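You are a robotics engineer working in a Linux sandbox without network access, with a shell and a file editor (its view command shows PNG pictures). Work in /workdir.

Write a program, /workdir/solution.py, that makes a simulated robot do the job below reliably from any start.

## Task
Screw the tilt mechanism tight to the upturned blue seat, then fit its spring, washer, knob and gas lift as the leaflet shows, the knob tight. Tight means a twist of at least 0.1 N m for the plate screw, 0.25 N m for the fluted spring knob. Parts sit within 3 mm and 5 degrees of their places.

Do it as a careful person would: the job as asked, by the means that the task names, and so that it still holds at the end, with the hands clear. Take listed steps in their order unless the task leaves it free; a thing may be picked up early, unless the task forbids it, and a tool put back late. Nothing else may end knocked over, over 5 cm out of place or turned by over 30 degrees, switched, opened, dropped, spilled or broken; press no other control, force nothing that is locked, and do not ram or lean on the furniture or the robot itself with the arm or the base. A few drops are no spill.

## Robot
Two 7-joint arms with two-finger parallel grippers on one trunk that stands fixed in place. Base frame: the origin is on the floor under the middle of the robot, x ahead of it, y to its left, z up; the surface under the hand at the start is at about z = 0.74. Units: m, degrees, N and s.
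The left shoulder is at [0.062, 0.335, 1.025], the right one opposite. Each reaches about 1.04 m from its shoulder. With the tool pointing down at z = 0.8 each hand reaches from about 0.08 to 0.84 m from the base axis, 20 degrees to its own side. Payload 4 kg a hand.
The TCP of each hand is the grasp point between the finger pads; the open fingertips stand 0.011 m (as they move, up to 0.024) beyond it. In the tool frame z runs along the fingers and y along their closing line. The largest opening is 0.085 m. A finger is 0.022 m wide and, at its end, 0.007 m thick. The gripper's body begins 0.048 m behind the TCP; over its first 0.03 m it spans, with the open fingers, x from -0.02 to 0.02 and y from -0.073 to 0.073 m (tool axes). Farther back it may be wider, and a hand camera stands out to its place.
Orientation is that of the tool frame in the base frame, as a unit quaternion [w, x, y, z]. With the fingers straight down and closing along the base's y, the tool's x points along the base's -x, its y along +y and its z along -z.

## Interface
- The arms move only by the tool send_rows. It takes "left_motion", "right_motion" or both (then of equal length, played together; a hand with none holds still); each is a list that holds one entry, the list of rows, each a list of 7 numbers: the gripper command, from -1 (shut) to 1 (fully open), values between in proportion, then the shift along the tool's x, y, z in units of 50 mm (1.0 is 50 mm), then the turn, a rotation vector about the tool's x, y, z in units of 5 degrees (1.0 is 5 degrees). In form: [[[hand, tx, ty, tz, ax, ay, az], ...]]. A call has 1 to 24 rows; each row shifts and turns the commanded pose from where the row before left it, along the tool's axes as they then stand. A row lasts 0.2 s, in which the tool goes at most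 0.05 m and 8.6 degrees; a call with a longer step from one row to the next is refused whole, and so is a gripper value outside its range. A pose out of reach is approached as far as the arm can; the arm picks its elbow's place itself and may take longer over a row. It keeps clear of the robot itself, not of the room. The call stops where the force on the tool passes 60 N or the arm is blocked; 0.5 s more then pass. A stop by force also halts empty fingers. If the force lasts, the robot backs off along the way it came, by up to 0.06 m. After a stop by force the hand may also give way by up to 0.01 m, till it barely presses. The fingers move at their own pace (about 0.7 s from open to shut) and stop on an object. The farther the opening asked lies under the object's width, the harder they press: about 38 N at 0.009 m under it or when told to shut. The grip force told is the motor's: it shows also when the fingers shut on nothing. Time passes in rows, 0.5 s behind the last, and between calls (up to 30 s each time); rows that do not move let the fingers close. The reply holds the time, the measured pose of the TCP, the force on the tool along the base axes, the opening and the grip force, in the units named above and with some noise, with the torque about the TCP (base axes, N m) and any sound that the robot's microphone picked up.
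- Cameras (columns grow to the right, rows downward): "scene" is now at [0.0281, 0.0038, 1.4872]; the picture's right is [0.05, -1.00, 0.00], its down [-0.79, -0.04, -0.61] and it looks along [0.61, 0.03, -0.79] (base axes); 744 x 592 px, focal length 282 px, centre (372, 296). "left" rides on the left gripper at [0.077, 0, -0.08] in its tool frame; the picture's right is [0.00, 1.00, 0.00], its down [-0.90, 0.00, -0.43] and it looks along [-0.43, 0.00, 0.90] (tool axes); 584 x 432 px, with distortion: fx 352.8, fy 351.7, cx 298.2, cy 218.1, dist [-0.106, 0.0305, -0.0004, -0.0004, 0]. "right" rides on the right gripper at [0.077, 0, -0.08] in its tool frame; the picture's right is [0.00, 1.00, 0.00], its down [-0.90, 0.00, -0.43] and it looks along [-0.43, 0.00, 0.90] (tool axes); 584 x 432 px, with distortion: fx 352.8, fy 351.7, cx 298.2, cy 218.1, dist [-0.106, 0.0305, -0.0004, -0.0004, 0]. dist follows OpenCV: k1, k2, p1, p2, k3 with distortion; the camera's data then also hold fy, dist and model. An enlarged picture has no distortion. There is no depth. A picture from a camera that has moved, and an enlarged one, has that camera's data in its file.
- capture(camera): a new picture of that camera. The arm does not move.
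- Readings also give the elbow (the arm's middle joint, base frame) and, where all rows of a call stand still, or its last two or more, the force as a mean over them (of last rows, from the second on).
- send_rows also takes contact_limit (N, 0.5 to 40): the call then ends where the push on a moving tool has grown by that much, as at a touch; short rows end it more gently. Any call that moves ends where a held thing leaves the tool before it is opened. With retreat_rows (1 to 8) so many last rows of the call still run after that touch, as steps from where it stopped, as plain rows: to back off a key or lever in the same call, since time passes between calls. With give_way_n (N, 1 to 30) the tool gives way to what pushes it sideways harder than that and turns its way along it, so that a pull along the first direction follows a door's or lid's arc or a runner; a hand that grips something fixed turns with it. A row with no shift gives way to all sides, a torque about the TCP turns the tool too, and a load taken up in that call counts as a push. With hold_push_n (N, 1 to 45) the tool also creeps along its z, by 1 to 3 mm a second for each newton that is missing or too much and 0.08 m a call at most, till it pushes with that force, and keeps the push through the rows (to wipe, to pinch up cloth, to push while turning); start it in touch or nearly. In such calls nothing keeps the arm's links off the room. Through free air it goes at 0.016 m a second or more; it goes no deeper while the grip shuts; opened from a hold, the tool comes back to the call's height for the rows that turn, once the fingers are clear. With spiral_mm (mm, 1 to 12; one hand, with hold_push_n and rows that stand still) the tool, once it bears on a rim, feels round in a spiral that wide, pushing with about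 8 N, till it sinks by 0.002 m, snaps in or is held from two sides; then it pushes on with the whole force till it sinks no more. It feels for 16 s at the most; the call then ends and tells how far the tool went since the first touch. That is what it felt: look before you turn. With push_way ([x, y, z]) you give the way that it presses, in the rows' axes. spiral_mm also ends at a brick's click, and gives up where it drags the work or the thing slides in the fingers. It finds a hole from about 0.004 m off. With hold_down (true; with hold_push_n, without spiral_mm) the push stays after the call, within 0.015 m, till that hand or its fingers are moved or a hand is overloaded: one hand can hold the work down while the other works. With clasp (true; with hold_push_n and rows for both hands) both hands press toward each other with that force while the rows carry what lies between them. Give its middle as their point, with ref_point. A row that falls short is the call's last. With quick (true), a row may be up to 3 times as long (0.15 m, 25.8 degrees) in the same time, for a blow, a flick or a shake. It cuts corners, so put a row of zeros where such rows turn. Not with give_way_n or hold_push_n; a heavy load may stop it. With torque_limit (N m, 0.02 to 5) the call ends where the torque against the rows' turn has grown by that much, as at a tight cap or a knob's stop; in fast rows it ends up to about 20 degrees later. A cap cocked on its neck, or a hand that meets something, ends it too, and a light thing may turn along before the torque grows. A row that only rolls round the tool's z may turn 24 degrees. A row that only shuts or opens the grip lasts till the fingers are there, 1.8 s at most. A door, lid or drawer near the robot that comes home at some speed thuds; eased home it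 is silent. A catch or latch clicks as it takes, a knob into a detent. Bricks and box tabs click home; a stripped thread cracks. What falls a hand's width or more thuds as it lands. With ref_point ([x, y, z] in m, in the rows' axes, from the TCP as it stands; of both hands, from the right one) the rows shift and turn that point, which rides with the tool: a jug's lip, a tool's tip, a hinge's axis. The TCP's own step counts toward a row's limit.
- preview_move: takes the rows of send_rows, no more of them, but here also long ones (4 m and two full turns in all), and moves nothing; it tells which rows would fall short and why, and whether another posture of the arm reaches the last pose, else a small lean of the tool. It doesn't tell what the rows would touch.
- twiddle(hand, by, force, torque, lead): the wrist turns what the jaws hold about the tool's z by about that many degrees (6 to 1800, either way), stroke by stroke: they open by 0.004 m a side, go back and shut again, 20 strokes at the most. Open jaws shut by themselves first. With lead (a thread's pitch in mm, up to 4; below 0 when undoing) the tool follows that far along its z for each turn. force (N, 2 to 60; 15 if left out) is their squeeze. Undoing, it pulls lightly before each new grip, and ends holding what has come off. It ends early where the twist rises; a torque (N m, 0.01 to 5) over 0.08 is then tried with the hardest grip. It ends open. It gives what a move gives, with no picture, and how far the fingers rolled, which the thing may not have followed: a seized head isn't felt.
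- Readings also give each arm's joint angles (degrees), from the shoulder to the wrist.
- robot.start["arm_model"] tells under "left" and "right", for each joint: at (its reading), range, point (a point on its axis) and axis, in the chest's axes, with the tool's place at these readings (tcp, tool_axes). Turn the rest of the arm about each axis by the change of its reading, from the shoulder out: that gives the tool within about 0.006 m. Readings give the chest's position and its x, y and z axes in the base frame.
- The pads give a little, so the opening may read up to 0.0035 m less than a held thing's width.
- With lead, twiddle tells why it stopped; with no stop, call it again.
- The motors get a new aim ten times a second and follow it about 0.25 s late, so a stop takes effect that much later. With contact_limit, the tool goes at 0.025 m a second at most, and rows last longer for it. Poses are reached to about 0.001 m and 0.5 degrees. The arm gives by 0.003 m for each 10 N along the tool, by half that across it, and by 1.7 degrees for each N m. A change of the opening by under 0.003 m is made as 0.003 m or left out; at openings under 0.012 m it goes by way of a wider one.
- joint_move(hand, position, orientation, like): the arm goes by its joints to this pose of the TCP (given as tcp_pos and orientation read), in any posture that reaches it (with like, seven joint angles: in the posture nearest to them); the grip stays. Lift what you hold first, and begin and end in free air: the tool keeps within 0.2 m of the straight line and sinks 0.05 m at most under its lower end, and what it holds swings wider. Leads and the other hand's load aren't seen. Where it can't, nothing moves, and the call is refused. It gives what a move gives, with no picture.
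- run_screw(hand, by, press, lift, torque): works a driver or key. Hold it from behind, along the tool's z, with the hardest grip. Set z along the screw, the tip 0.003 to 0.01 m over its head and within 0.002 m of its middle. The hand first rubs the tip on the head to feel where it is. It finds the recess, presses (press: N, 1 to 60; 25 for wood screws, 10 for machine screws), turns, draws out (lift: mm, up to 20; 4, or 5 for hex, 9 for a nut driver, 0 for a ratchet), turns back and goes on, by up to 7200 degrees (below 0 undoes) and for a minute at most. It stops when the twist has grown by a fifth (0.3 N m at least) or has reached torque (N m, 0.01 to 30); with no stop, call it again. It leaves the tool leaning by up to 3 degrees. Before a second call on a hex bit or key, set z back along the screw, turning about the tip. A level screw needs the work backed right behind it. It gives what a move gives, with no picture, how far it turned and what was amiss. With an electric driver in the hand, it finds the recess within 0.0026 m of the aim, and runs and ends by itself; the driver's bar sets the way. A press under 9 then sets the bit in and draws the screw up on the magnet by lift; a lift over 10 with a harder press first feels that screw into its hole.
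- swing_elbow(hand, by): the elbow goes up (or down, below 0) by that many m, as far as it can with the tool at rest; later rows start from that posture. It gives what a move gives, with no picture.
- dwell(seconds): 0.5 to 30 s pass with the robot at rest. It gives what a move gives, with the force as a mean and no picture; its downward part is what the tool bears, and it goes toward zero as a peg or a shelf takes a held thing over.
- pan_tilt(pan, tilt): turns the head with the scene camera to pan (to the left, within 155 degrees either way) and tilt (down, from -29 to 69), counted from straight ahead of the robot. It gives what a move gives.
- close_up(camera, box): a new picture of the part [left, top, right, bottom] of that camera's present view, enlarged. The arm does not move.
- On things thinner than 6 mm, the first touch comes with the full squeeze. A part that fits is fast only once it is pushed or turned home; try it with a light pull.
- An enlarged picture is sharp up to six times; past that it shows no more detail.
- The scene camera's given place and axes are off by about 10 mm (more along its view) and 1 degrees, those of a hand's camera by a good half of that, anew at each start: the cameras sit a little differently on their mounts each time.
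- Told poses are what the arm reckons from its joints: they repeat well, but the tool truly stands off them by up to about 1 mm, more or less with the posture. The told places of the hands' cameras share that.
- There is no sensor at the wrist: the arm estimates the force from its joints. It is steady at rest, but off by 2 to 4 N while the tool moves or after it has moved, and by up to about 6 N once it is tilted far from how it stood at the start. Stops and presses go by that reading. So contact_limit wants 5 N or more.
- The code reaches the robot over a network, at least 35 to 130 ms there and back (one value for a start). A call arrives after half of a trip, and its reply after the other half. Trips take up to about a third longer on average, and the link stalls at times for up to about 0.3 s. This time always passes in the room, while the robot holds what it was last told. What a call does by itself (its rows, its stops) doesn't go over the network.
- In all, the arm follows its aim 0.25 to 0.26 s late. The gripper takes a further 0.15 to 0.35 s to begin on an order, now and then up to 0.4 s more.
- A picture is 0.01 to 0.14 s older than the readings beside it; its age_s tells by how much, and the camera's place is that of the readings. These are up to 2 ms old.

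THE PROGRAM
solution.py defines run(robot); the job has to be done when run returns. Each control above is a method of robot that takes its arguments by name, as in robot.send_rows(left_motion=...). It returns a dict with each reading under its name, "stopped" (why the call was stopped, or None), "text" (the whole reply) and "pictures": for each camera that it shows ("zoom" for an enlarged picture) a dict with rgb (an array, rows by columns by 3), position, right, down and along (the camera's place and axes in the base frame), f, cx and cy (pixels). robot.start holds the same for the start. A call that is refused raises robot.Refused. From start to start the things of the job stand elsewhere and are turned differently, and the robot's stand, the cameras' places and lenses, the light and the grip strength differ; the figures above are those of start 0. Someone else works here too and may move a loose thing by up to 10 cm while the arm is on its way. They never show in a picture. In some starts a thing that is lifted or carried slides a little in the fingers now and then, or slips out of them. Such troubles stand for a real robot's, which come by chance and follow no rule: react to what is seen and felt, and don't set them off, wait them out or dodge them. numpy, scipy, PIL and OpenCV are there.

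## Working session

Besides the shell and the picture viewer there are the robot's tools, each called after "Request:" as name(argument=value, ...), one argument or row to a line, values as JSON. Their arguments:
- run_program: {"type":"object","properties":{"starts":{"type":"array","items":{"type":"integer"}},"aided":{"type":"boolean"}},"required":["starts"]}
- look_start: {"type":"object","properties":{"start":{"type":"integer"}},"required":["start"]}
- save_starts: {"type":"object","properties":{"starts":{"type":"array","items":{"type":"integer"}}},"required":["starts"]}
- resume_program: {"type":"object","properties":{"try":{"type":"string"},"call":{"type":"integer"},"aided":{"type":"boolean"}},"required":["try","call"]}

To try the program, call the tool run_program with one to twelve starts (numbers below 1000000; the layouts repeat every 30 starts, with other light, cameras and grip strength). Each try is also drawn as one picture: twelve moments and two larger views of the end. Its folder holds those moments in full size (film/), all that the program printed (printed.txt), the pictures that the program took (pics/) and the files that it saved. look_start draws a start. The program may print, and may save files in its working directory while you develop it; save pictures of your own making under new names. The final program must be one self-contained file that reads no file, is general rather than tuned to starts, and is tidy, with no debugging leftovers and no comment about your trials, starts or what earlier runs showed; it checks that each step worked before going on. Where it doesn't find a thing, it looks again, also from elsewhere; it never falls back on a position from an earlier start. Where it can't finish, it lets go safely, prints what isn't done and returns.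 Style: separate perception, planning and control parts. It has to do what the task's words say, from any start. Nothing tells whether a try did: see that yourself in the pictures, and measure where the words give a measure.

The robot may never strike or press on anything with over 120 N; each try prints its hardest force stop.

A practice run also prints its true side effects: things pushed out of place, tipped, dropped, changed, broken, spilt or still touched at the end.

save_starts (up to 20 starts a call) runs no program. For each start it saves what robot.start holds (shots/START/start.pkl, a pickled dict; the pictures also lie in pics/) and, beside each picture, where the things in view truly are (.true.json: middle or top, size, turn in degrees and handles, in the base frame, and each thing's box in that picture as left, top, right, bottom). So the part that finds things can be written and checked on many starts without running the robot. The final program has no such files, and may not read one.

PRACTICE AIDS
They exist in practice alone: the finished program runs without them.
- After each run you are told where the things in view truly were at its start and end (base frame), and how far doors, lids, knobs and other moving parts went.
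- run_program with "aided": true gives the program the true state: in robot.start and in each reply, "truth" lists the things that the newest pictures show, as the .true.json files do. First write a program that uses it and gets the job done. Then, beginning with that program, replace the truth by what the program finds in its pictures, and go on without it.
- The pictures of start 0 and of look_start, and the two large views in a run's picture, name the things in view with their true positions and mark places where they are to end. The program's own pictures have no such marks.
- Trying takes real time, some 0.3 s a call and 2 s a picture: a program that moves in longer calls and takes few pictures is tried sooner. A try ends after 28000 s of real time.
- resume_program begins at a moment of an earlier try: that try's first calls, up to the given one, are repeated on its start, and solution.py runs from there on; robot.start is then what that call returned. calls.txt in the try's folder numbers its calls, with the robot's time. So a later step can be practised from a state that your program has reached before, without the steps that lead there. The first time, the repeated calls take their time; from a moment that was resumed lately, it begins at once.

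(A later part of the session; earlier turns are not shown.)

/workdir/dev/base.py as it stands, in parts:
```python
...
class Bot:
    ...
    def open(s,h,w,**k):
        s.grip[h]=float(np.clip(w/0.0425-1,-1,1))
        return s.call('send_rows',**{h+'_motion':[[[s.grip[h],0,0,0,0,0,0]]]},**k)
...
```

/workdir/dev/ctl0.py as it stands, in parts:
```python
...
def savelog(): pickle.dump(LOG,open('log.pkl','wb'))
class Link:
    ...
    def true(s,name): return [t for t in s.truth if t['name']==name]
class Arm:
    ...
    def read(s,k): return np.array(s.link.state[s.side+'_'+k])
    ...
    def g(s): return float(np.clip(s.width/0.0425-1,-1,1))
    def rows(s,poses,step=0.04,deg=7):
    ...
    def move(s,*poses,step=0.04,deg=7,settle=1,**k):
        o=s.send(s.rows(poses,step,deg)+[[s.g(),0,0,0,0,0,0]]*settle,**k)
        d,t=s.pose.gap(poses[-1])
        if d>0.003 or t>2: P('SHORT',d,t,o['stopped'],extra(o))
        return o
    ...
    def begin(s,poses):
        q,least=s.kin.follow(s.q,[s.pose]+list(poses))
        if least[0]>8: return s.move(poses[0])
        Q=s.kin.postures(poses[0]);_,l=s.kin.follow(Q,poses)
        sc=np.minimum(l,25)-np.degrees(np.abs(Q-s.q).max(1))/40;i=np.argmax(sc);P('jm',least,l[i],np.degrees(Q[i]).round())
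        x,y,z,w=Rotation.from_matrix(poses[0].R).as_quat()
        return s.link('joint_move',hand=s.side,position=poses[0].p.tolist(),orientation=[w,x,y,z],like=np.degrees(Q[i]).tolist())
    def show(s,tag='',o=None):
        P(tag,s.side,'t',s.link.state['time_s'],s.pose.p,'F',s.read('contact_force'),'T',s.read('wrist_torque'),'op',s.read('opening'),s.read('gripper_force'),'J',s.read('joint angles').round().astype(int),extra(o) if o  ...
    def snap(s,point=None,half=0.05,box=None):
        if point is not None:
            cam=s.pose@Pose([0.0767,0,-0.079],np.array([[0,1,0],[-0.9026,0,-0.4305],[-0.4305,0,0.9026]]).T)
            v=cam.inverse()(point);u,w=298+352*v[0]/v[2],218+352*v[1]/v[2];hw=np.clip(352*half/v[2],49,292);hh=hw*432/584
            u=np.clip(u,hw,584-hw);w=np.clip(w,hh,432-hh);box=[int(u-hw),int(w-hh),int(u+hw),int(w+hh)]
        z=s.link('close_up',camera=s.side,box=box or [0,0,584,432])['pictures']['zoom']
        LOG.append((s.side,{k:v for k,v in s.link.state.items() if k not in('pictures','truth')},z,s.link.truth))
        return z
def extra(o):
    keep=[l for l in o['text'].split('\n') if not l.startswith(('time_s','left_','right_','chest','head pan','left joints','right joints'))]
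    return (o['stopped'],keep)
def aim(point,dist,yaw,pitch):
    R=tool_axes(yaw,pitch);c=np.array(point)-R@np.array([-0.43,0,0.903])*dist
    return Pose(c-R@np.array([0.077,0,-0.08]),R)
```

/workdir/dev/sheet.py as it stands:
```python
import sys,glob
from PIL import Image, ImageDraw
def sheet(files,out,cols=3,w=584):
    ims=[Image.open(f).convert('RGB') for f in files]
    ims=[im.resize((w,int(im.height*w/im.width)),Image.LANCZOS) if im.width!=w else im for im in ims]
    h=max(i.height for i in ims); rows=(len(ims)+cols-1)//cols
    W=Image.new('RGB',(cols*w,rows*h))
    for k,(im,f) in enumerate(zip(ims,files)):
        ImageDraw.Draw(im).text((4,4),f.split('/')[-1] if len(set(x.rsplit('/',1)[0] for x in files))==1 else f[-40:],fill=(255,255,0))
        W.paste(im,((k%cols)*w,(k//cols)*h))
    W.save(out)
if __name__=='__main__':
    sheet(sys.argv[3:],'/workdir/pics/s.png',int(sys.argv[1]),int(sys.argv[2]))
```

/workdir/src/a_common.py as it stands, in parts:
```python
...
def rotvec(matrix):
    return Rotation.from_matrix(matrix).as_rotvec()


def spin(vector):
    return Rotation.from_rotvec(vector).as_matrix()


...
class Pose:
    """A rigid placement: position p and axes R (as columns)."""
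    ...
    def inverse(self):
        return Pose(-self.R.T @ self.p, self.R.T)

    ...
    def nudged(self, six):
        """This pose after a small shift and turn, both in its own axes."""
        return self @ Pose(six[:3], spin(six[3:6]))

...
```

View /workdir/pics/s.png

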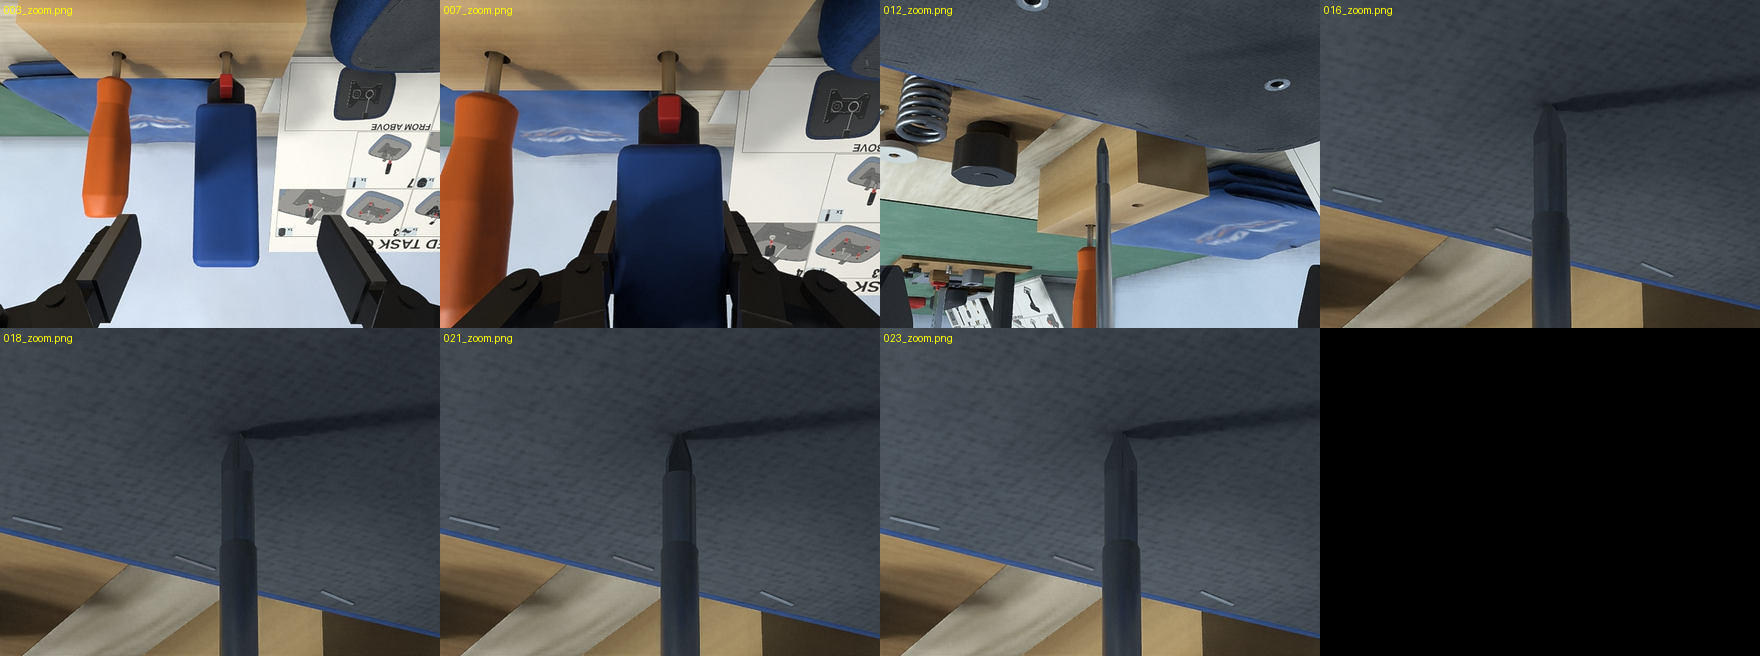

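```bash
cd /workdir && sed -i "s/    return (o\['stopped'\],keep)/    return [l[:160] for l in keep]/; s/P('SHORT',d,t,o\['stopped'\],extra(o))/P('SHORT',round(d,4),round(t,1))/" dev/ctl0.py && cat > dev/e1.py <<'E'
def run(robot):
    link=Link(robot);L,R=Arm(link,'left'),Arm(link,'right')
    try:
        seat=np.array(link.true('blue task seat')[0]['centre'])
        def both(a,b):
            ra,rb=L.rows([a]),R.rows([b]);n=max(len(ra),len(rb))+1
            pad=lambda A,r:r+[[A.g(),0,0,0,0,0,0]]*(n-len(r))
            ra,rb=pad(L,ra),pad(R,rb)
            for i in range(0,n,24): link('send_rows',left_motion=[ra[i:i+24]],right_motion=[rb[i:i+24]])
            L.show();R.show()
        cl=seat+[-0.09,0.333,0];cr=seat+[-0.09,-0.34,0];cl[2]=0.77;cr[2]=0.76
        views=[(0,15,0.33),(0,0,0.28),(60,0,0.28),(120,0,0.28),(180,0,0.28),(180,18,0.3),(90,25,0.28)]
        L.begin([aim(cl,d,-y,p) for y,p,d in views]);R.begin([aim(cr,d,y,p) for y,p,d in views])
        for y,p,d in views:
            both(aim(cl,d,-y,p),aim(cr,d,y,p));L.snap();R.snap()
        for w,boxes in((0.085,([70,260,232,380],[362,260,524,380])),(0.042,([176,250,420,430],)),(0.012,([206,250,390,386],))):
            L.width=R.width=w;link('send_rows',left_motion=[[[L.g(),0,0,0,0,0,0]]],right_motion=[[[L.g(),0,0,0,0,0,0]]])
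            for b in boxes: L.snap(box=b);R.snap(box=b)
    finally: savelog()
E
cat src/a_common.py src/c_kin.py dev/ctl0.py dev/e1.py > solution.py
```

```text
(no output)
```

Request:
run_program(
  starts=[3,8,17,28],
  aided=true,
)

```text
start 3: the program ran to its end; ended at 49 s after 34 calls; force stops 0; side effects: none; picture: runs/010_start3/film.png
truly, at the start (base frame, m): blue task seat middle [0.648, 0.034, 0.767], turned -90.0 degrees; small tilt mechanism middle [0.608, 0.367, 0.798], turned -90.0 degrees; tilt spring middle [0.568, -0.231, 0.77], turned -90.0 degrees; spring washer middle [0.568, -0.351, 0.762], turned -90.0 degrees; short gas lift middle [0.753, 0.314, 0.871], turned -90.0 degrees; plate screw middle [0.466, -0.234, 0.744], turned -51.0 degrees; plate screw middle [0.543, -0.304, 0.753], turned -165.0 degrees; plate screw middle [0.503, -0.313, 0.761], turned -90.0 degrees; plate screw middle [0.473, -0.367, 0.749], turned -119.0 degrees; fluted spring knob middle [0.651, -0.446, 0.766], turned 3.0 degrees; electric cross screwdriver middle [0.756, -0.248, 0.899], turned -90.0 degrees; knob board middle [0.578, -0.291, 0.753], turned -90.0 degrees
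truly, at the end (base frame, m): blue task seat middle [0.648, 0.034, 0.767], turned -90.0 degrees; small tilt mechanism middle [0.608, 0.367, 0.798], turned -90.0 degrees; tilt spring middle [0.568, -0.231, 0.77], turned -90.0 degrees; spring washer middle [0.568, -0.351, 0.762], turned -90.0 degrees; short gas lift middle [0.753, 0.314, 0.871], turned -90.0 degrees; plate screw middle [0.466, -0.234, 0.744], turned -51.0 degrees; plate screw middle [0.543, -0.304, 0.753], turned -165.0 degrees; plate screw middle [0.503, -0.313, 0.761], turned -90.0 degrees; plate screw middle [0.473, -0.367, 0.749], turned -119.0 degrees; fluted spring knob middle [0.651, -0.446, 0.766], turned 3.0 degrees; knob board middle [0.578, -0.291, 0.753], turned -90.0 degrees; mechanism board middle [0.638, 0.369, 0.764], turned -90.0 degrees; cross screwdriver middle [0.757, -0.334, 0.841], turned -90.0 degrees; electric cross screwdriver middle [0.756, -0.248, 0.899], turned -90.0 degrees; way bar (green end pushed in: it drives in; red: o middle [0.752, -0.248, 0.848], slid to 0.005 (shut -0.005, open 0.005); tool block middle [0.757, -0.291, 0.775], turned -90.0 degrees
truly, parts that move: way bar (green end pushed in: it drives in; red: o slides from -5 (shut) to 5 (open) mm: 5 at the start, 5 to 5 on the way, 5 at the end; electric cross screwdriver shaft turns from 0 (shut) to 360 (open) degrees: -0.1 at the start, -0.1 to -0.1 on the way, -0.1 at the end

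start 8: the program ran to its end; ended at 49 s after 34 calls; force stops 0; side effects: none; picture: runs/010_start8/film.png
truly, at the start (base frame, m): blue task seat middle [0.648, 0.034, 0.767], turned -90.0 degrees; small tilt mechanism middle [0.608, 0.367, 0.798], turned -90.0 degrees; tilt spring middle [0.568, -0.231, 0.77], turned -90.0 degrees; spring washer middle [0.568, -0.351, 0.762], turned -90.0 degrees; short gas lift middle [0.753, 0.314, 0.871], turned -90.0 degrees; plate screw middle [0.654, -0.369, 0.753], turned -143.0 degrees; plate screw middle [0.503, -0.269, 0.761], turned -90.0 degrees; plate screw middle [0.471, -0.391, 0.749], turned -149.0 degrees; plate screw middle [0.466, -0.222, 0.744], turned 172.0 degrees; fluted spring knob middle [0.633, -0.291, 0.771], turned -90.0 degrees; electric cross screwdriver middle [0.756, -0.248, 0.899], turned -90.0 degrees; knob board middle [0.578, -0.291, 0.753], turned -90.0 degrees
truly, at the end (base frame, m): blue task seat middle [0.648, 0.034, 0.767], turned -90.0 degrees; small tilt mechanism middle [0.608, 0.367, 0.798], turned -90.0 degrees; tilt spring middle [0.568, -0.231, 0.77], turned -90.0 degrees; spring washer middle [0.568, -0.351, 0.762], turned -90.0 degrees; short gas lift middle [0.753, 0.314, 0.871], turned -90.0 degrees; plate screw middle [0.654, -0.369, 0.753], turned -143.0 degrees; plate screw middle [0.503, -0.269, 0.761], turned -90.0 degrees; plate screw middle [0.471, -0.391, 0.749], turned -149.0 degrees; plate screw middle [0.466, -0.222, 0.744], turned 172.0 degrees; fluted spring knob middle [0.633, -0.291, 0.771], turned -90.0 degrees; knob board middle [0.578, -0.291, 0.753], turned -90.0 degrees; mechanism board middle [0.638, 0.369, 0.764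], turned -90.0 degrees; cross screwdriver middle [0.757, -0.334, 0.841], turned -90.0 degrees; electric cross screwdriver middle [0.756, -0.248, 0.899], turned -90.0 degrees; way bar (green end pushed in: it drives in; red: o middle [0.752, -0.248, 0.848], slid to 0.005 (shut -0.005, open 0.005); tool block middle [0.757, -0.291, 0.775], turned -90.0 degrees
truly, parts that move: way bar (green end pushed in: it drives in; red: o slides from -5 (shut) to 5 (open) mm: 5 at the start, 5 to 5 on the way, 5 at the end; electric cross screwdriver shaft turns from 0 (shut) to 360 (open) degrees: -0.1 at the start, -0.1 to -0.1 on the way, -0.1 at the end

start 17: the program ran to its end; ended at 34 s after 34 calls; force stops 0; side effects: none; picture: runs/010_start17/film.png
truly, at the start (base frame, m): blue task seat middle [0.648, -0.037, 0.767], turned -90.0 degrees; small tilt mechanism middle [0.608, 0.296, 0.798], turned -90.0 degrees; tilt spring middle [0.568, -0.301, 0.77], turned -90.0 degrees; spring washer middle [0.568, -0.421, 0.762], turned -90.0 degrees; short gas lift middle [0.753, 0.243, 0.871], turned -90.0 degrees; plate screw middle [0.479, -0.47, 0.744], turned -80.0 degrees; plate screw middle [0.525, -0.445, 0.753], turned 32.0 degrees; plate screw middle [0.606, -0.469, 0.749], turned -113.0 degrees; plate screw middle [0.536, -0.371, 0.753], turned -106.0 degrees; fluted spring knob middle [0.633, -0.361, 0.771], turned -90.0 degrees; electric cross screwdriver middle [0.755, -0.325, 0.899], turned -89.0 degrees; cross screwdriver middle [0.757, -0.411, 0.841], turned -89.0 degrees; knob board middle [0.578, -0.361, 0.753], turned -90.0 degrees; way bar (green end pushed in: it drives in; red: o middle [0.75, -0.325, 0.848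], slid to 0.005 (shut -0.005, open 0.005); electric cross screwdriver shaft middle [0.755, -0.324, 0.795], turned to -0.1 degrees (shut 0.0, open 360.0); tool block middle [0.756, -0.367, 0.775], turned -89.0 degrees
truly, at the end (base frame, m): blue task seat middle [0.648, -0.037, 0.767], turned -90.0 degrees; small tilt mechanism middle [0.608, 0.296, 0.798], turned -90.0 degrees; tilt spring middle [0.568, -0.301, 0.77], turned -90.0 degrees; spring washer middle [0.568, -0.421, 0.762], turned -90.0 degrees; short gas lift middle [0.753, 0.243, 0.871], turned -90.0 degrees; plate screw middle [0.479, -0.47, 0.744], turned -80.0 degrees; plate screw middle [0.525, -0.445, 0.753], turned 32.0 degrees; plate screw middle [0.606, -0.469, 0.749], turned -113.0 degrees; plate screw middle [0.536, -0.371, 0.753], turned -106.0 degrees; fluted spring knob middle [0.633, -0.361, 0.771], turned -90.0 degrees; knob board middle [0.578, -0.361, 0.753], turned -90.0 degrees; cross screwdriver middle [0.757, -0.411, 0.841], turned -89.0 degrees; mechanism board middle [0.638, 0.298, 0.764], turned -90.0 degrees; electric cross screwdriver middle [0.755, -0.325, 0.899], turned -89.0 degrees; way bar (green end pushed in: it drives in; red: o middle [0.75, -0.325, 0.848], slid to 0.005 (shut -0.005, open 0.005); tool block middle [0.756, -0.367, 0.775], turned -89.0 degrees
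truly, parts that move: way bar (green end pushed in: it drives in; red: o slides from -5 (shut) to 5 (open) mm: 5 at the start, 5 to 5 on the way, 5 at the end; electric cross screwdriver shaft turns from 0 (shut) to 360 (open) degrees: -0.1 at the start, -0.1 to -0.1 on the way, -0.1 at the end

start 28: the program ran to its end; ended at 40 s after 34 calls; force stops 0; side effects: none; picture: runs/010_start28/film.png
truly, at the start (base frame, m): blue task seat middle [0.648, 0.105, 0.767], turned -90.0 degrees; small tilt mechanism middle [0.608, 0.438, 0.798], turned -90.0 degrees; tilt spring middle [0.596, -0.367, 0.757], turned -175.0 degrees; spring washer middle [0.568, -0.28, 0.762], turned -90.0 degrees; short gas lift middle [0.753, 0.385, 0.871], turned -90.0 degrees; plate screw middle [0.481, -0.125, 0.752], turned -179.0 degrees; plate screw middle [0.521, -0.332, 0.752], turned -117.0 degrees; plate screw middle [0.529, -0.172, 0.753], turned -95.0 degrees; plate screw middle [0.55, -0.192, 0.753], turned -175.0 degrees; fluted spring knob middle [0.633, -0.22, 0.771], turned -90.0 degrees; knob board middle [0.578, -0.22, 0.753], turned -90.0 degrees; electric cross screwdriver middle [0.767, -0.164, 0.899], turned -98.0 degrees; cross screwdriver middle [0.756, -0.249, 0.841], turned -98.0 degrees; way bar (green end pushed in: it drives in; red: o middle [0.763, -0.163, 0.848], slid to 0.005 (shut -0.005, open 0.005)
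truly, at the end (base frame, m): blue task seat middle [0.648, 0.105, 0.767], turned -90.0 degrees; small tilt mechanism middle [0.608, 0.438, 0.798], turned -90.0 degrees; tilt spring middle [0.596, -0.367, 0.757], turned -175.0 degrees; spring washer middle [0.568, -0.28, 0.762], turned -90.0 degrees; short gas lift middle [0.753, 0.385, 0.871], turned -90.0 degrees; plate screw middle [0.481, -0.125, 0.752], turned -179.0 degrees; plate screw middle [0.521, -0.332, 0.752], turned -117.0 degrees; plate screw middle [0.529, -0.172, 0.753], turned -95.0 degrees; plate screw middle [0.55, -0.192, 0.753], turned -175.0 degrees; fluted spring knob middle [0.633, -0.22, 0.771], turned -90.0 degrees; knob board middle [0.578, -0.22, 0.753], turned -90.0 degrees; mechanism board middle [0.638, 0.44, 0.764], turned -90.0 degrees; cross screwdriver middle [0.756, -0.249, 0.841], turned -98.0 degrees; tool block middle [0.762, -0.206, 0.775], turned -98.0 degrees; electric cross screwdriver middle [0.767, -0.164, 0.899], turned -98.0 degrees; way bar (green end pushed in: it drives in; red: o middle [0.763, -0.163, 0.848], slid to 0.005 (shut -0.005, open 0.005)
truly, parts that move: way bar (green end pushed in: it drives in; red: o slides from -5 (shut) to 5 (open) mm: 5 at the start, 5 to 5 on the way, 5 at the end
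```

```bash
cd /workdir; ls runs; R=$(ls -d runs/* | tail -1); cat $R/out.txt | cut -c1-200|head -6; python3 dev/sheet.py 6 330 $R/pics/*zoom.png
```

```text
002_start1
004_start0
005_start0
006_start0
007_start0
008_start22
009_start22
010_start17
010_start28
010_start3
010_start8
jm [-183.402] -1.2761482608145238 [  51.   10.   68.  121.  -19.   42. -153.]
jm [-174.6391] -0.10258287695607302 [ -12.    8.  -18.  120. -174.  -38.  -10.]
 left t 27.7 [0.439 0.367 0.964] F [ 1.1 -0.3  0.1] T [-0.03  0.13  0.24] op 0.0853 0.2 J [  49    9   65  121  -18   42 -154] 
 right t 27.7 [ 0.439  -0.3061  0.9542] F [-0.7  0.6 -1.1] T [-0.14 -0.24 -0.18] op 0.0853 0.1 J [ -12    8  -18  120 -174  -38  -10] 
 left t 29.3 [0.5149 0.3673 0.9419] F [ 0.6 -0.5  0.6] T [0.18 0.03 0.05] op 0.0853 0.1 J [  30   33   56   95  -29   68 -148] 
 right t 29.3 [ 0.5149 -0.3063  0.932 ] F [-0.6 -0.2 -0.4] T [-0.04 -0.04  0.15] op 0.0853 0.1 J [ -15   29  -27   94 -166  -61  -16] 
```

View /workdir/pics/s.png

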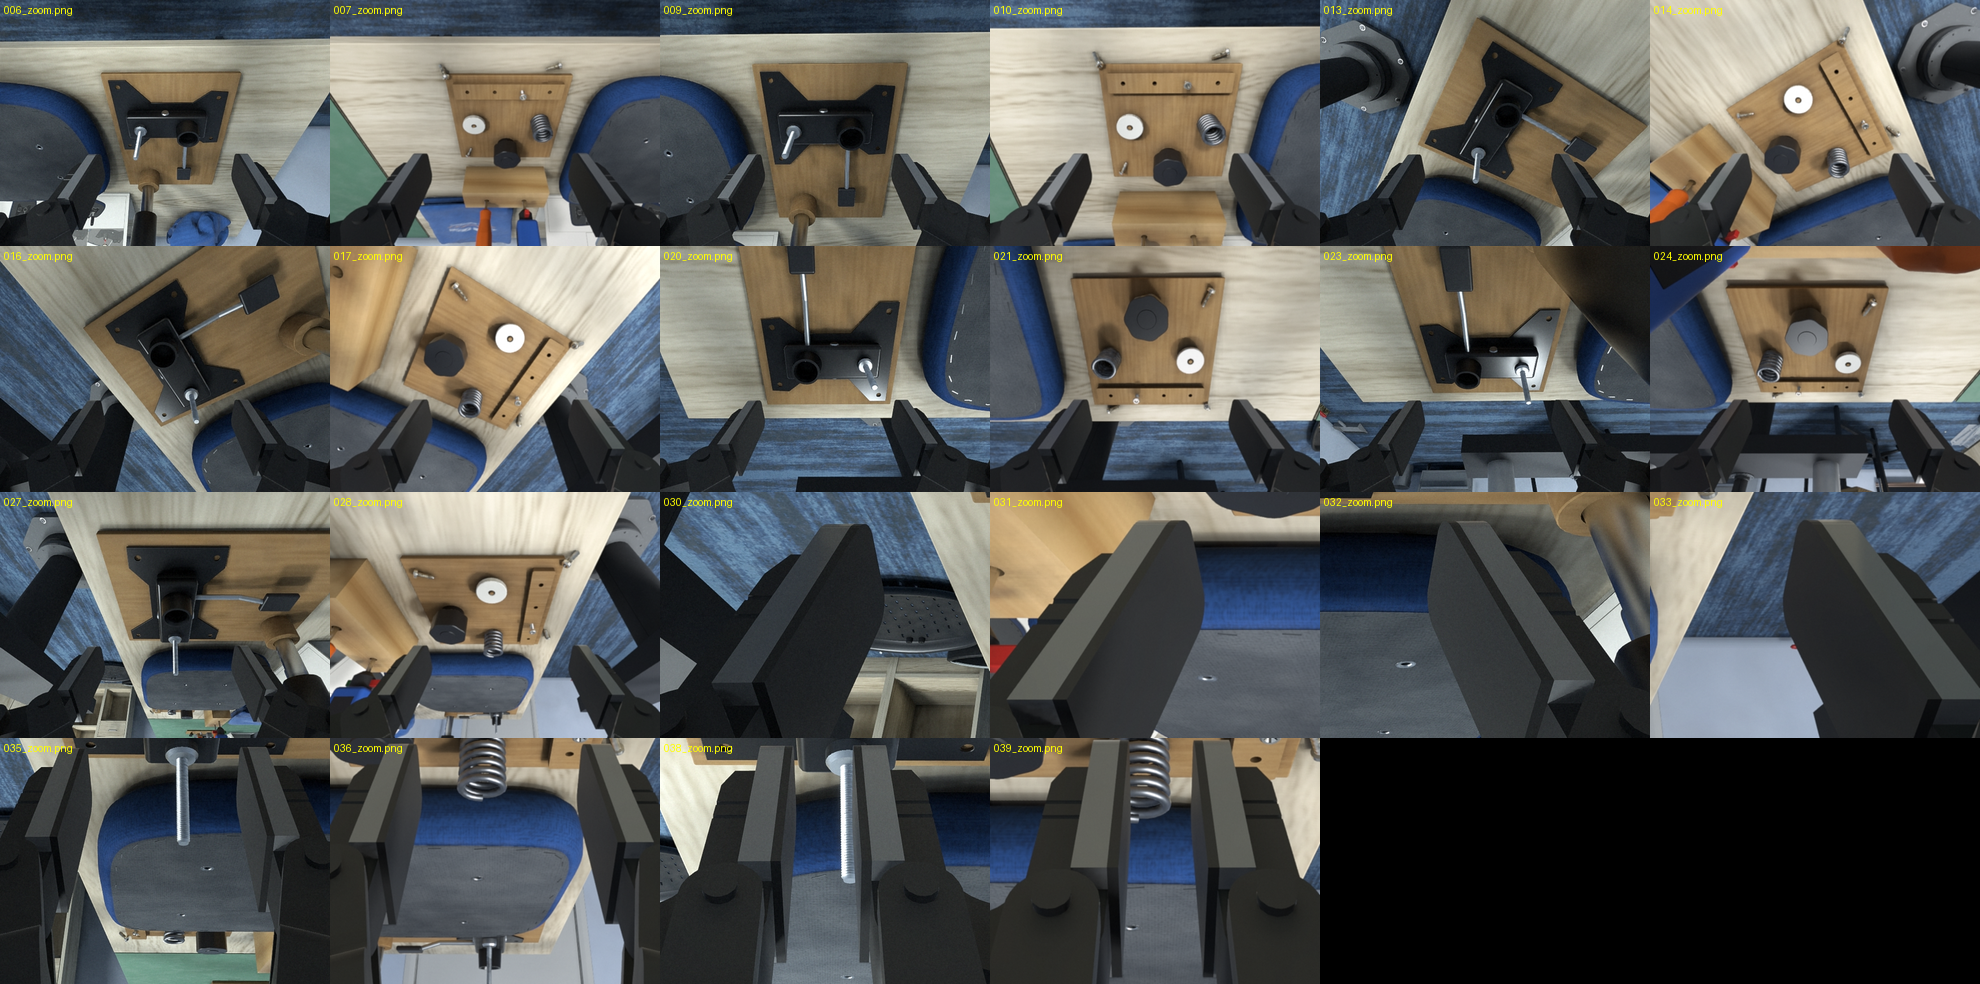

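```bash
cd /workdir && cat > dev/cal.py <<'E'
import pickle,sys,glob
exec(open('/workdir/src/a_common.py').read())
np.set_printoptions(precision=3,suppress=True,linewidth=160)
def told(z): return Pose(z['position'],spin(rotvec(np.c_[z['right'],z['down'],z['along']])))
def toolpose(o,h):
    w,x,y,z=o[h+'_orientation']; return Pose(o[h+'_tcp_pos'],Rotation.from_quat([x,y,z,w]).as_matrix())
runs=sorted(glob.glob('runs/010_*'))
M=[]
for r in runs:
    for h,o,z,t in pickle.load(open(r+'/log.pkl','rb')):
        m=toolpose(o,h).inverse()@told(z); M.append(np.r_[m.p*1000,m.R.ravel()])
M=np.array(M);print(np.round(M.mean(0),4),M.std(0))
sift=cv2.SIFT_create(contrastThreshold=0.01)
res_all={}
for r in runs:
  log=pickle.load(open(r+'/log.pkl','rb'))
  for hand in('left','right'):
    V=[]
    for h,o,z,t in log[:14]:
        if h!=hand: continue
        g=cv2.cvtColor(z['rgb'],cv2.COLOR_RGB2GRAY);g=(255*(g/255.)**0.7).astype(np.uint8)
        m=np.full(g.shape,255,np.uint8); m[260:,:215]=0; m[260:,380:]=0; m[420:]=0
        k,d=sift.detectAndCompute(g,m)
        V.append(dict(T=told(z),x=np.c_[(np.array([a.pt for a in k])-0.25+0.5-[z['cx'],z['cy']])/z['f'],np.ones(len(k))],d=d,f=z['f']))
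    Mm=[]
    for i,j in itertools.combinations(range(len(V)),2):
        mm=cv2.BFMatcher().knnMatch(V[i]['d'],V[j]['d'],k=2)
        mm=[a for a,b in mm if a.distance<0.8*b.distance]
        Mm.append((i,j,V[i]['x'][[a.queryIdx for a in mm]],V[j]['x'][[a.trainIdx for a in mm]]))
    def res(x):
        T=[v['T'].nudged(x) for v in V];out=[]
        if len(x)>6: T=[t.nudged(x[6+6*k:12+6*k]) for k,t in enumerate(T)]
        for i,j,a,b in Mm:
            A=a@T[i].R.T;B=b@T[j].R.T;t=T[i].p-T[j].p
            n1=np.cross(t,B)@T[i].R;n2=np.cross(t,A)@T[j].R
            out.append(np.sum(A*np.cross(t,B),1)/np.sqrt((n1[:,:2]**2).sum(1)+(n2[:,:2]**2).sum(1))*V[0]['f'])
        if len(x)>6: out.append(x[6:]/np.tile([3e-4]*3+[6e-4]*3,len(V))*0.25)
        return np.concatenate(out)
    x=np.zeros(6)
    for sc in(5,1,0.3): x=least_squares(res,x,loss='cauchy',f_scale=sc,x_scale=1e-3).x
    e=res(x);S=[1e3]*3+[57.3]*3
    y=least_squares(res,np.r_[x,np.zeros(6*len(V))],loss='cauchy',f_scale=0.3,x_scale=1e-3).x;e2=res(y)
    print(r,hand,(abs(e)<1).sum(),np.median(abs(e[abs(e)<1.5])).round(2),x*S,np.median(abs(e2[abs(e2)<1.5])).round(2),y[:6]*S,(y[6:].reshape(-1,6)*S).std(0))
    res_all[r,hand]=y[:6]
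pickle.dump(res_all,open('dev/cal.pkl','wb'))
E
time python3 dev/cal.py
```

```text
[ 77.19    0.017 -79.1     0.     -0.903  -0.43    1.      0.      0.     -0.     -0.43    0.903] [0.827 0.736 0.364 0.001 0.    0.001 0.    0.001 0.001 0.001 0.001 0.   ]
runs/010_start17 left 650 0.33 [-0.785  0.814  5.479  0.119  0.377 -0.007] 0.27 [-0.23   0.484  3.866  0.067  0.234  0.12 ] [0.235 0.199 0.073 0.014 0.022 0.029]
runs/010_start17 right 529 0.28 [-2.816  7.427 -4.488  0.334 -0.42  -0.429] 0.23 [-2.976  7.833 -6.549  0.3   -0.388 -0.452] [0.104 0.281 0.258 0.011 0.007 0.02 ]
runs/010_start28 left 657 0.49 [ 0.188 -1.209  7.526 -0.288  1.01   0.472] 0.17 [ 1.088 -2.575  5.65  -0.492  0.843  0.371] [0.472 0.861 0.239 0.123 0.072 0.06 ]
runs/010_start28 right 909 0.24 [ 2.785  1.937 -1.649 -0.51   0.307 -0.358] 0.18 [ 2.533  2.123 -2.885 -0.488  0.347 -0.436] [0.075 0.115 0.213 0.015 0.013 0.018]
runs/010_start3 left 442 0.3 [-4.48   2.409 -8.697 -0.321  0.225 -0.092] 0.22 [-4.436  2.582  2.445 -0.313  0.202 -0.04 ] [0.214 0.674 0.408 0.011 0.045 0.067]
runs/010_start3 right 510 0.29 [ 4.354  3.799 -2.243  0.218  0.251  0.167] 0.23 [3.719 3.031 2.539 0.048 0.344 0.217] [0.087 0.271 0.322 0.108 0.03  0.026]
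runs/010_start8 left 393 0.25 [ 0.872  3.902 -8.029  0.19  -0.424  0.421] 0.19 [ 0.772  3.974 -8.332  0.28  -0.396  0.562] [0.303 0.361 0.323 0.016 0.05  0.071]
runs/010_start8 right 518 0.22 [-0.388  4.47   4.177 -0.276 -0.197  0.153] 0.15 [-0.541  5.321  0.546 -0.243 -0.161  0.052] [0.122 0.295 0.294 0.012 0.019 0.01 ]
real	0m29.533s
user	0m53.364s
sys	0m0.597s
```

```bash
cd /workdir && cat > dev/cal2.py <<'E'
import pickle,sys,glob
exec(open('/workdir/dev/cal.py').read().split('runs=')[0])
for r in sorted(glob.glob('runs/010_*'))[:2]:
  for hand in ('left','right'):
    for h,o,z,t in pickle.load(open(r+'/log.pkl','rb')):
        if h!=hand: continue
        T=toolpose(o,h);m=T.inverse()@told(z); print(h,m.p*1000,'world',T.R@(m.p-[0.077,0,-0.0791])*1000,np.degrees(rotvec(m.R.T@np.array([[0,-0.903,-0.43],[1,0,0],[0,-0.43,0.903]]))).round(2),o[h+'_tcp_pos'],z['age_s'])
E
python3 dev/cal2.py | head -33
```

```text
left [ 76.659  -0.965 -79.343] world [ 0.269 -0.964  0.324] [-0.09  0.07 -0.02] [0.4386, 0.2959, 0.964] 0.041
left [ 76.554  -1.131 -79.154] world [ 0.442 -1.133  0.047] [-0.04  0.1   0.01] [0.5148, 0.2959, 0.9421] 0.021
left [ 75.788  -0.471 -79.2  ] world [ 0.198 -1.285  0.1  ] [0.01 0.12 0.  ] [0.5365, 0.3337, 0.9431] 0.047
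left [ 76.371   0.396 -78.966] world [ 0.028 -0.743 -0.133] [ 0.1   0.06 -0.02] [0.5798, 0.3333, 0.9432] 0.05
left [ 76.855   0.73  -79.237] world [-0.083 -0.74   0.134] [ 0.07 -0.05 -0.05] [0.6001, 0.2982, 0.9435] 0.019
left [ 77.121   0.7   -78.743] world [ 0.156 -0.688 -0.366] [ 0.1  -0.06  0.  ] [0.6111, 0.2961, 0.9425] 0.049
left [ 76.306   0.088 -78.919] world [ 0.091 -0.705  0.13 ] [0.08 0.03 0.01] [0.5574, 0.4083, 0.9076] 0.024
left [ 76.215   0.088 -78.877] world [ 0.091 -0.805  0.13 ] [ 0.06  0.04 -0.01] [0.5574, 0.4084, 0.9076] 0.021
left [ 76.215   0.088 -78.877] world [ 0.091 -0.805  0.13 ] [ 0.07  0.04 -0.01] [0.5574, 0.4084, 0.9076] 0.027
left [ 76.215   0.188 -78.877] world [ 0.191 -0.805  0.13 ] [ 0.06  0.04 -0.01] [0.5574, 0.4084, 0.9076] 0.032
left [ 76.215   0.188 -78.877] world [ 0.191 -0.805  0.13 ] [ 0.06  0.04 -0.01] [0.5574, 0.4084, 0.9076] 0.05
right [ 78.158  -0.811 -78.607] world [-0.992 -0.81  -0.775] [-0.11  0.04  0.01] [0.4387, -0.377, 0.954] 0.027
right [ 78.561  -0.429 -78.543] world [-1.56  -0.438 -0.554] [0.04 0.02 0.  ] [0.5148, -0.3769, 0.9318] 0.048
right [ 78.69    0.255 -78.537] world [-1.065 -1.336 -0.566] [-0.03 -0.02 -0.11] [0.5365, -0.4146, 0.9329] 0.028
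right [ 78.448   1.153 -78.17 ] world [-0.27  -1.83  -0.932] [ 0.05  0.02 -0.15] [0.5803, -0.4147, 0.9329] 0.03
right [ 77.5     0.915 -78.797] world [ 0.5   -0.916 -0.299] [ 0.02  0.06 -0.03] [0.6016, -0.3771, 0.933] 0.034
right [ 77.584   0.846 -76.804] world [ 0.346 -0.838 -2.346] [ 0.16 -0.05 -0.04] [0.6227, -0.3776, 0.9313] 0.03
right [ 78.577   0.072 -78.556] world [-0.08  -1.203 -1.155] [-0.07 -0.15  0.04] [0.5581, -0.4896, 0.8977] 0.039
right [ 78.772   0.538 -79.086] world [-0.541 -1.602 -0.755] [-0.08 -0.08 -0.05] [0.5581, -0.4896, 0.8977] 0.025
right [ 78.772   0.538 -79.086] world [-0.541 -1.602 -0.755] [-0.08 -0.07 -0.05] [0.5581, -0.4896, 0.8977] 0.031
right [ 78.863   0.538 -79.128] world [-0.541 -1.702 -0.755] [-0.08 -0.08 -0.05] [0.5581, -0.4895, 0.8977] 0.023
right [ 78.863   0.538 -79.128] world [-0.541 -1.702 -0.755] [-0.08 -0.08 -0.05] [0.5581, -0.4895, 0.8977] 0.03
left [ 78.045  -0.577 -79.409] world [-1.092 -0.574  0.024] [0.04 0.04 0.02] [0.4386, 0.4379, 0.9638] 0.075
left [ 77.674  -1.072 -79.032] world [-0.676 -1.071 -0.06 ] [ 0.08 -0.    0.08] [0.5151, 0.4385, 0.942] 0.096
left [ 76.703  -1.061 -79.134] world [-0.767 -0.791  0.034] [ 0.12 -0.02 -0.01] [0.5358, 0.4758, 0.9435] 0.086
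left [ 75.544  -0.114 -79.075] world [-0.832 -1.2   -0.029] [ 0.09 -0.07  0.06] [0.5802, 0.4753, 0.9423] 0.099
left [ 75.775   0.531 -79.051] world [-0.958 -0.93  -0.051] [ 0.04 -0.07  0.01] [0.5951, 0.4485, 0.9428] 0.072
left [ 76.108   1.13  -79.203] world [-0.434 -1.372  0.108] [-0.02  0.16 -0.4 ] [0.5977, 0.4472, 0.9429] 0.081
left [ 76.443  -0.82  -79.112] world [-0.824 -0.494  0.245] [ 0.03 -0.08  0.05] [0.5586, 0.551, 0.9079] 0.1
left [ 76.492  -0.821 -79.244] world [-0.824 -0.394  0.345] [ 0.03 -0.07  0.03] [0.5586, 0.5509, 0.9078] 0.092
left [ 76.492  -0.821 -79.244] world [-0.824 -0.394  0.345] [ 0.03 -0.07  0.04] [0.5586, 0.5509, 0.9078] 0.085
left [ 76.443  -0.82  -79.112] world [-0.824 -0.494  0.245] [ 0.03 -0.07  0.03] [0.5586, 0.5509, 0.9079] 0.089
left [ 76.443  -0.82  -79.112] world [-0.824 -0.494  0.245] [ 0.03 -0.07  0.04] [0.5586, 0.5509, 0.9079] 0.09
```

```bash
cd /workdir && cat > dev/cal3.py <<'E'
import pickle,sys,glob
exec(open('/workdir/dev/cal.py').read().split('runs=')[0])
ims=[]
for r,hand in (('runs/010_start28','right'),('runs/010_start17','left')):
    row=[]
    for h,o,z,t in pickle.load(open(r+'/log.pkl','rb'))[14:]:
        if h==hand: row.append((255*(z['rgb']/255.)**0.6).astype(np.uint8)); print(o[h+'_opening'],z['f'],z['cx'],z['cy'])
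    ims.append(np.hstack([row[0],row[2],row[3]]))
cv2.imwrite('pics/s.png',np.vstack(ims)[...,::-1])
E
python3 dev/cal3.py
```

```text
0.0852 1169.8 804.4 -138.6
0.0852 1168.6 -212.7 -138.3
0.042 803.7 292.1 -73.0
0.012 1085.1 292.5 -98.5
0.0852 1169.8 804.4 -138.6
0.0852 1168.6 -212.7 -138.3
0.042 803.7 292.1 -73.0
0.012 1085.1 292.5 -98.5
```

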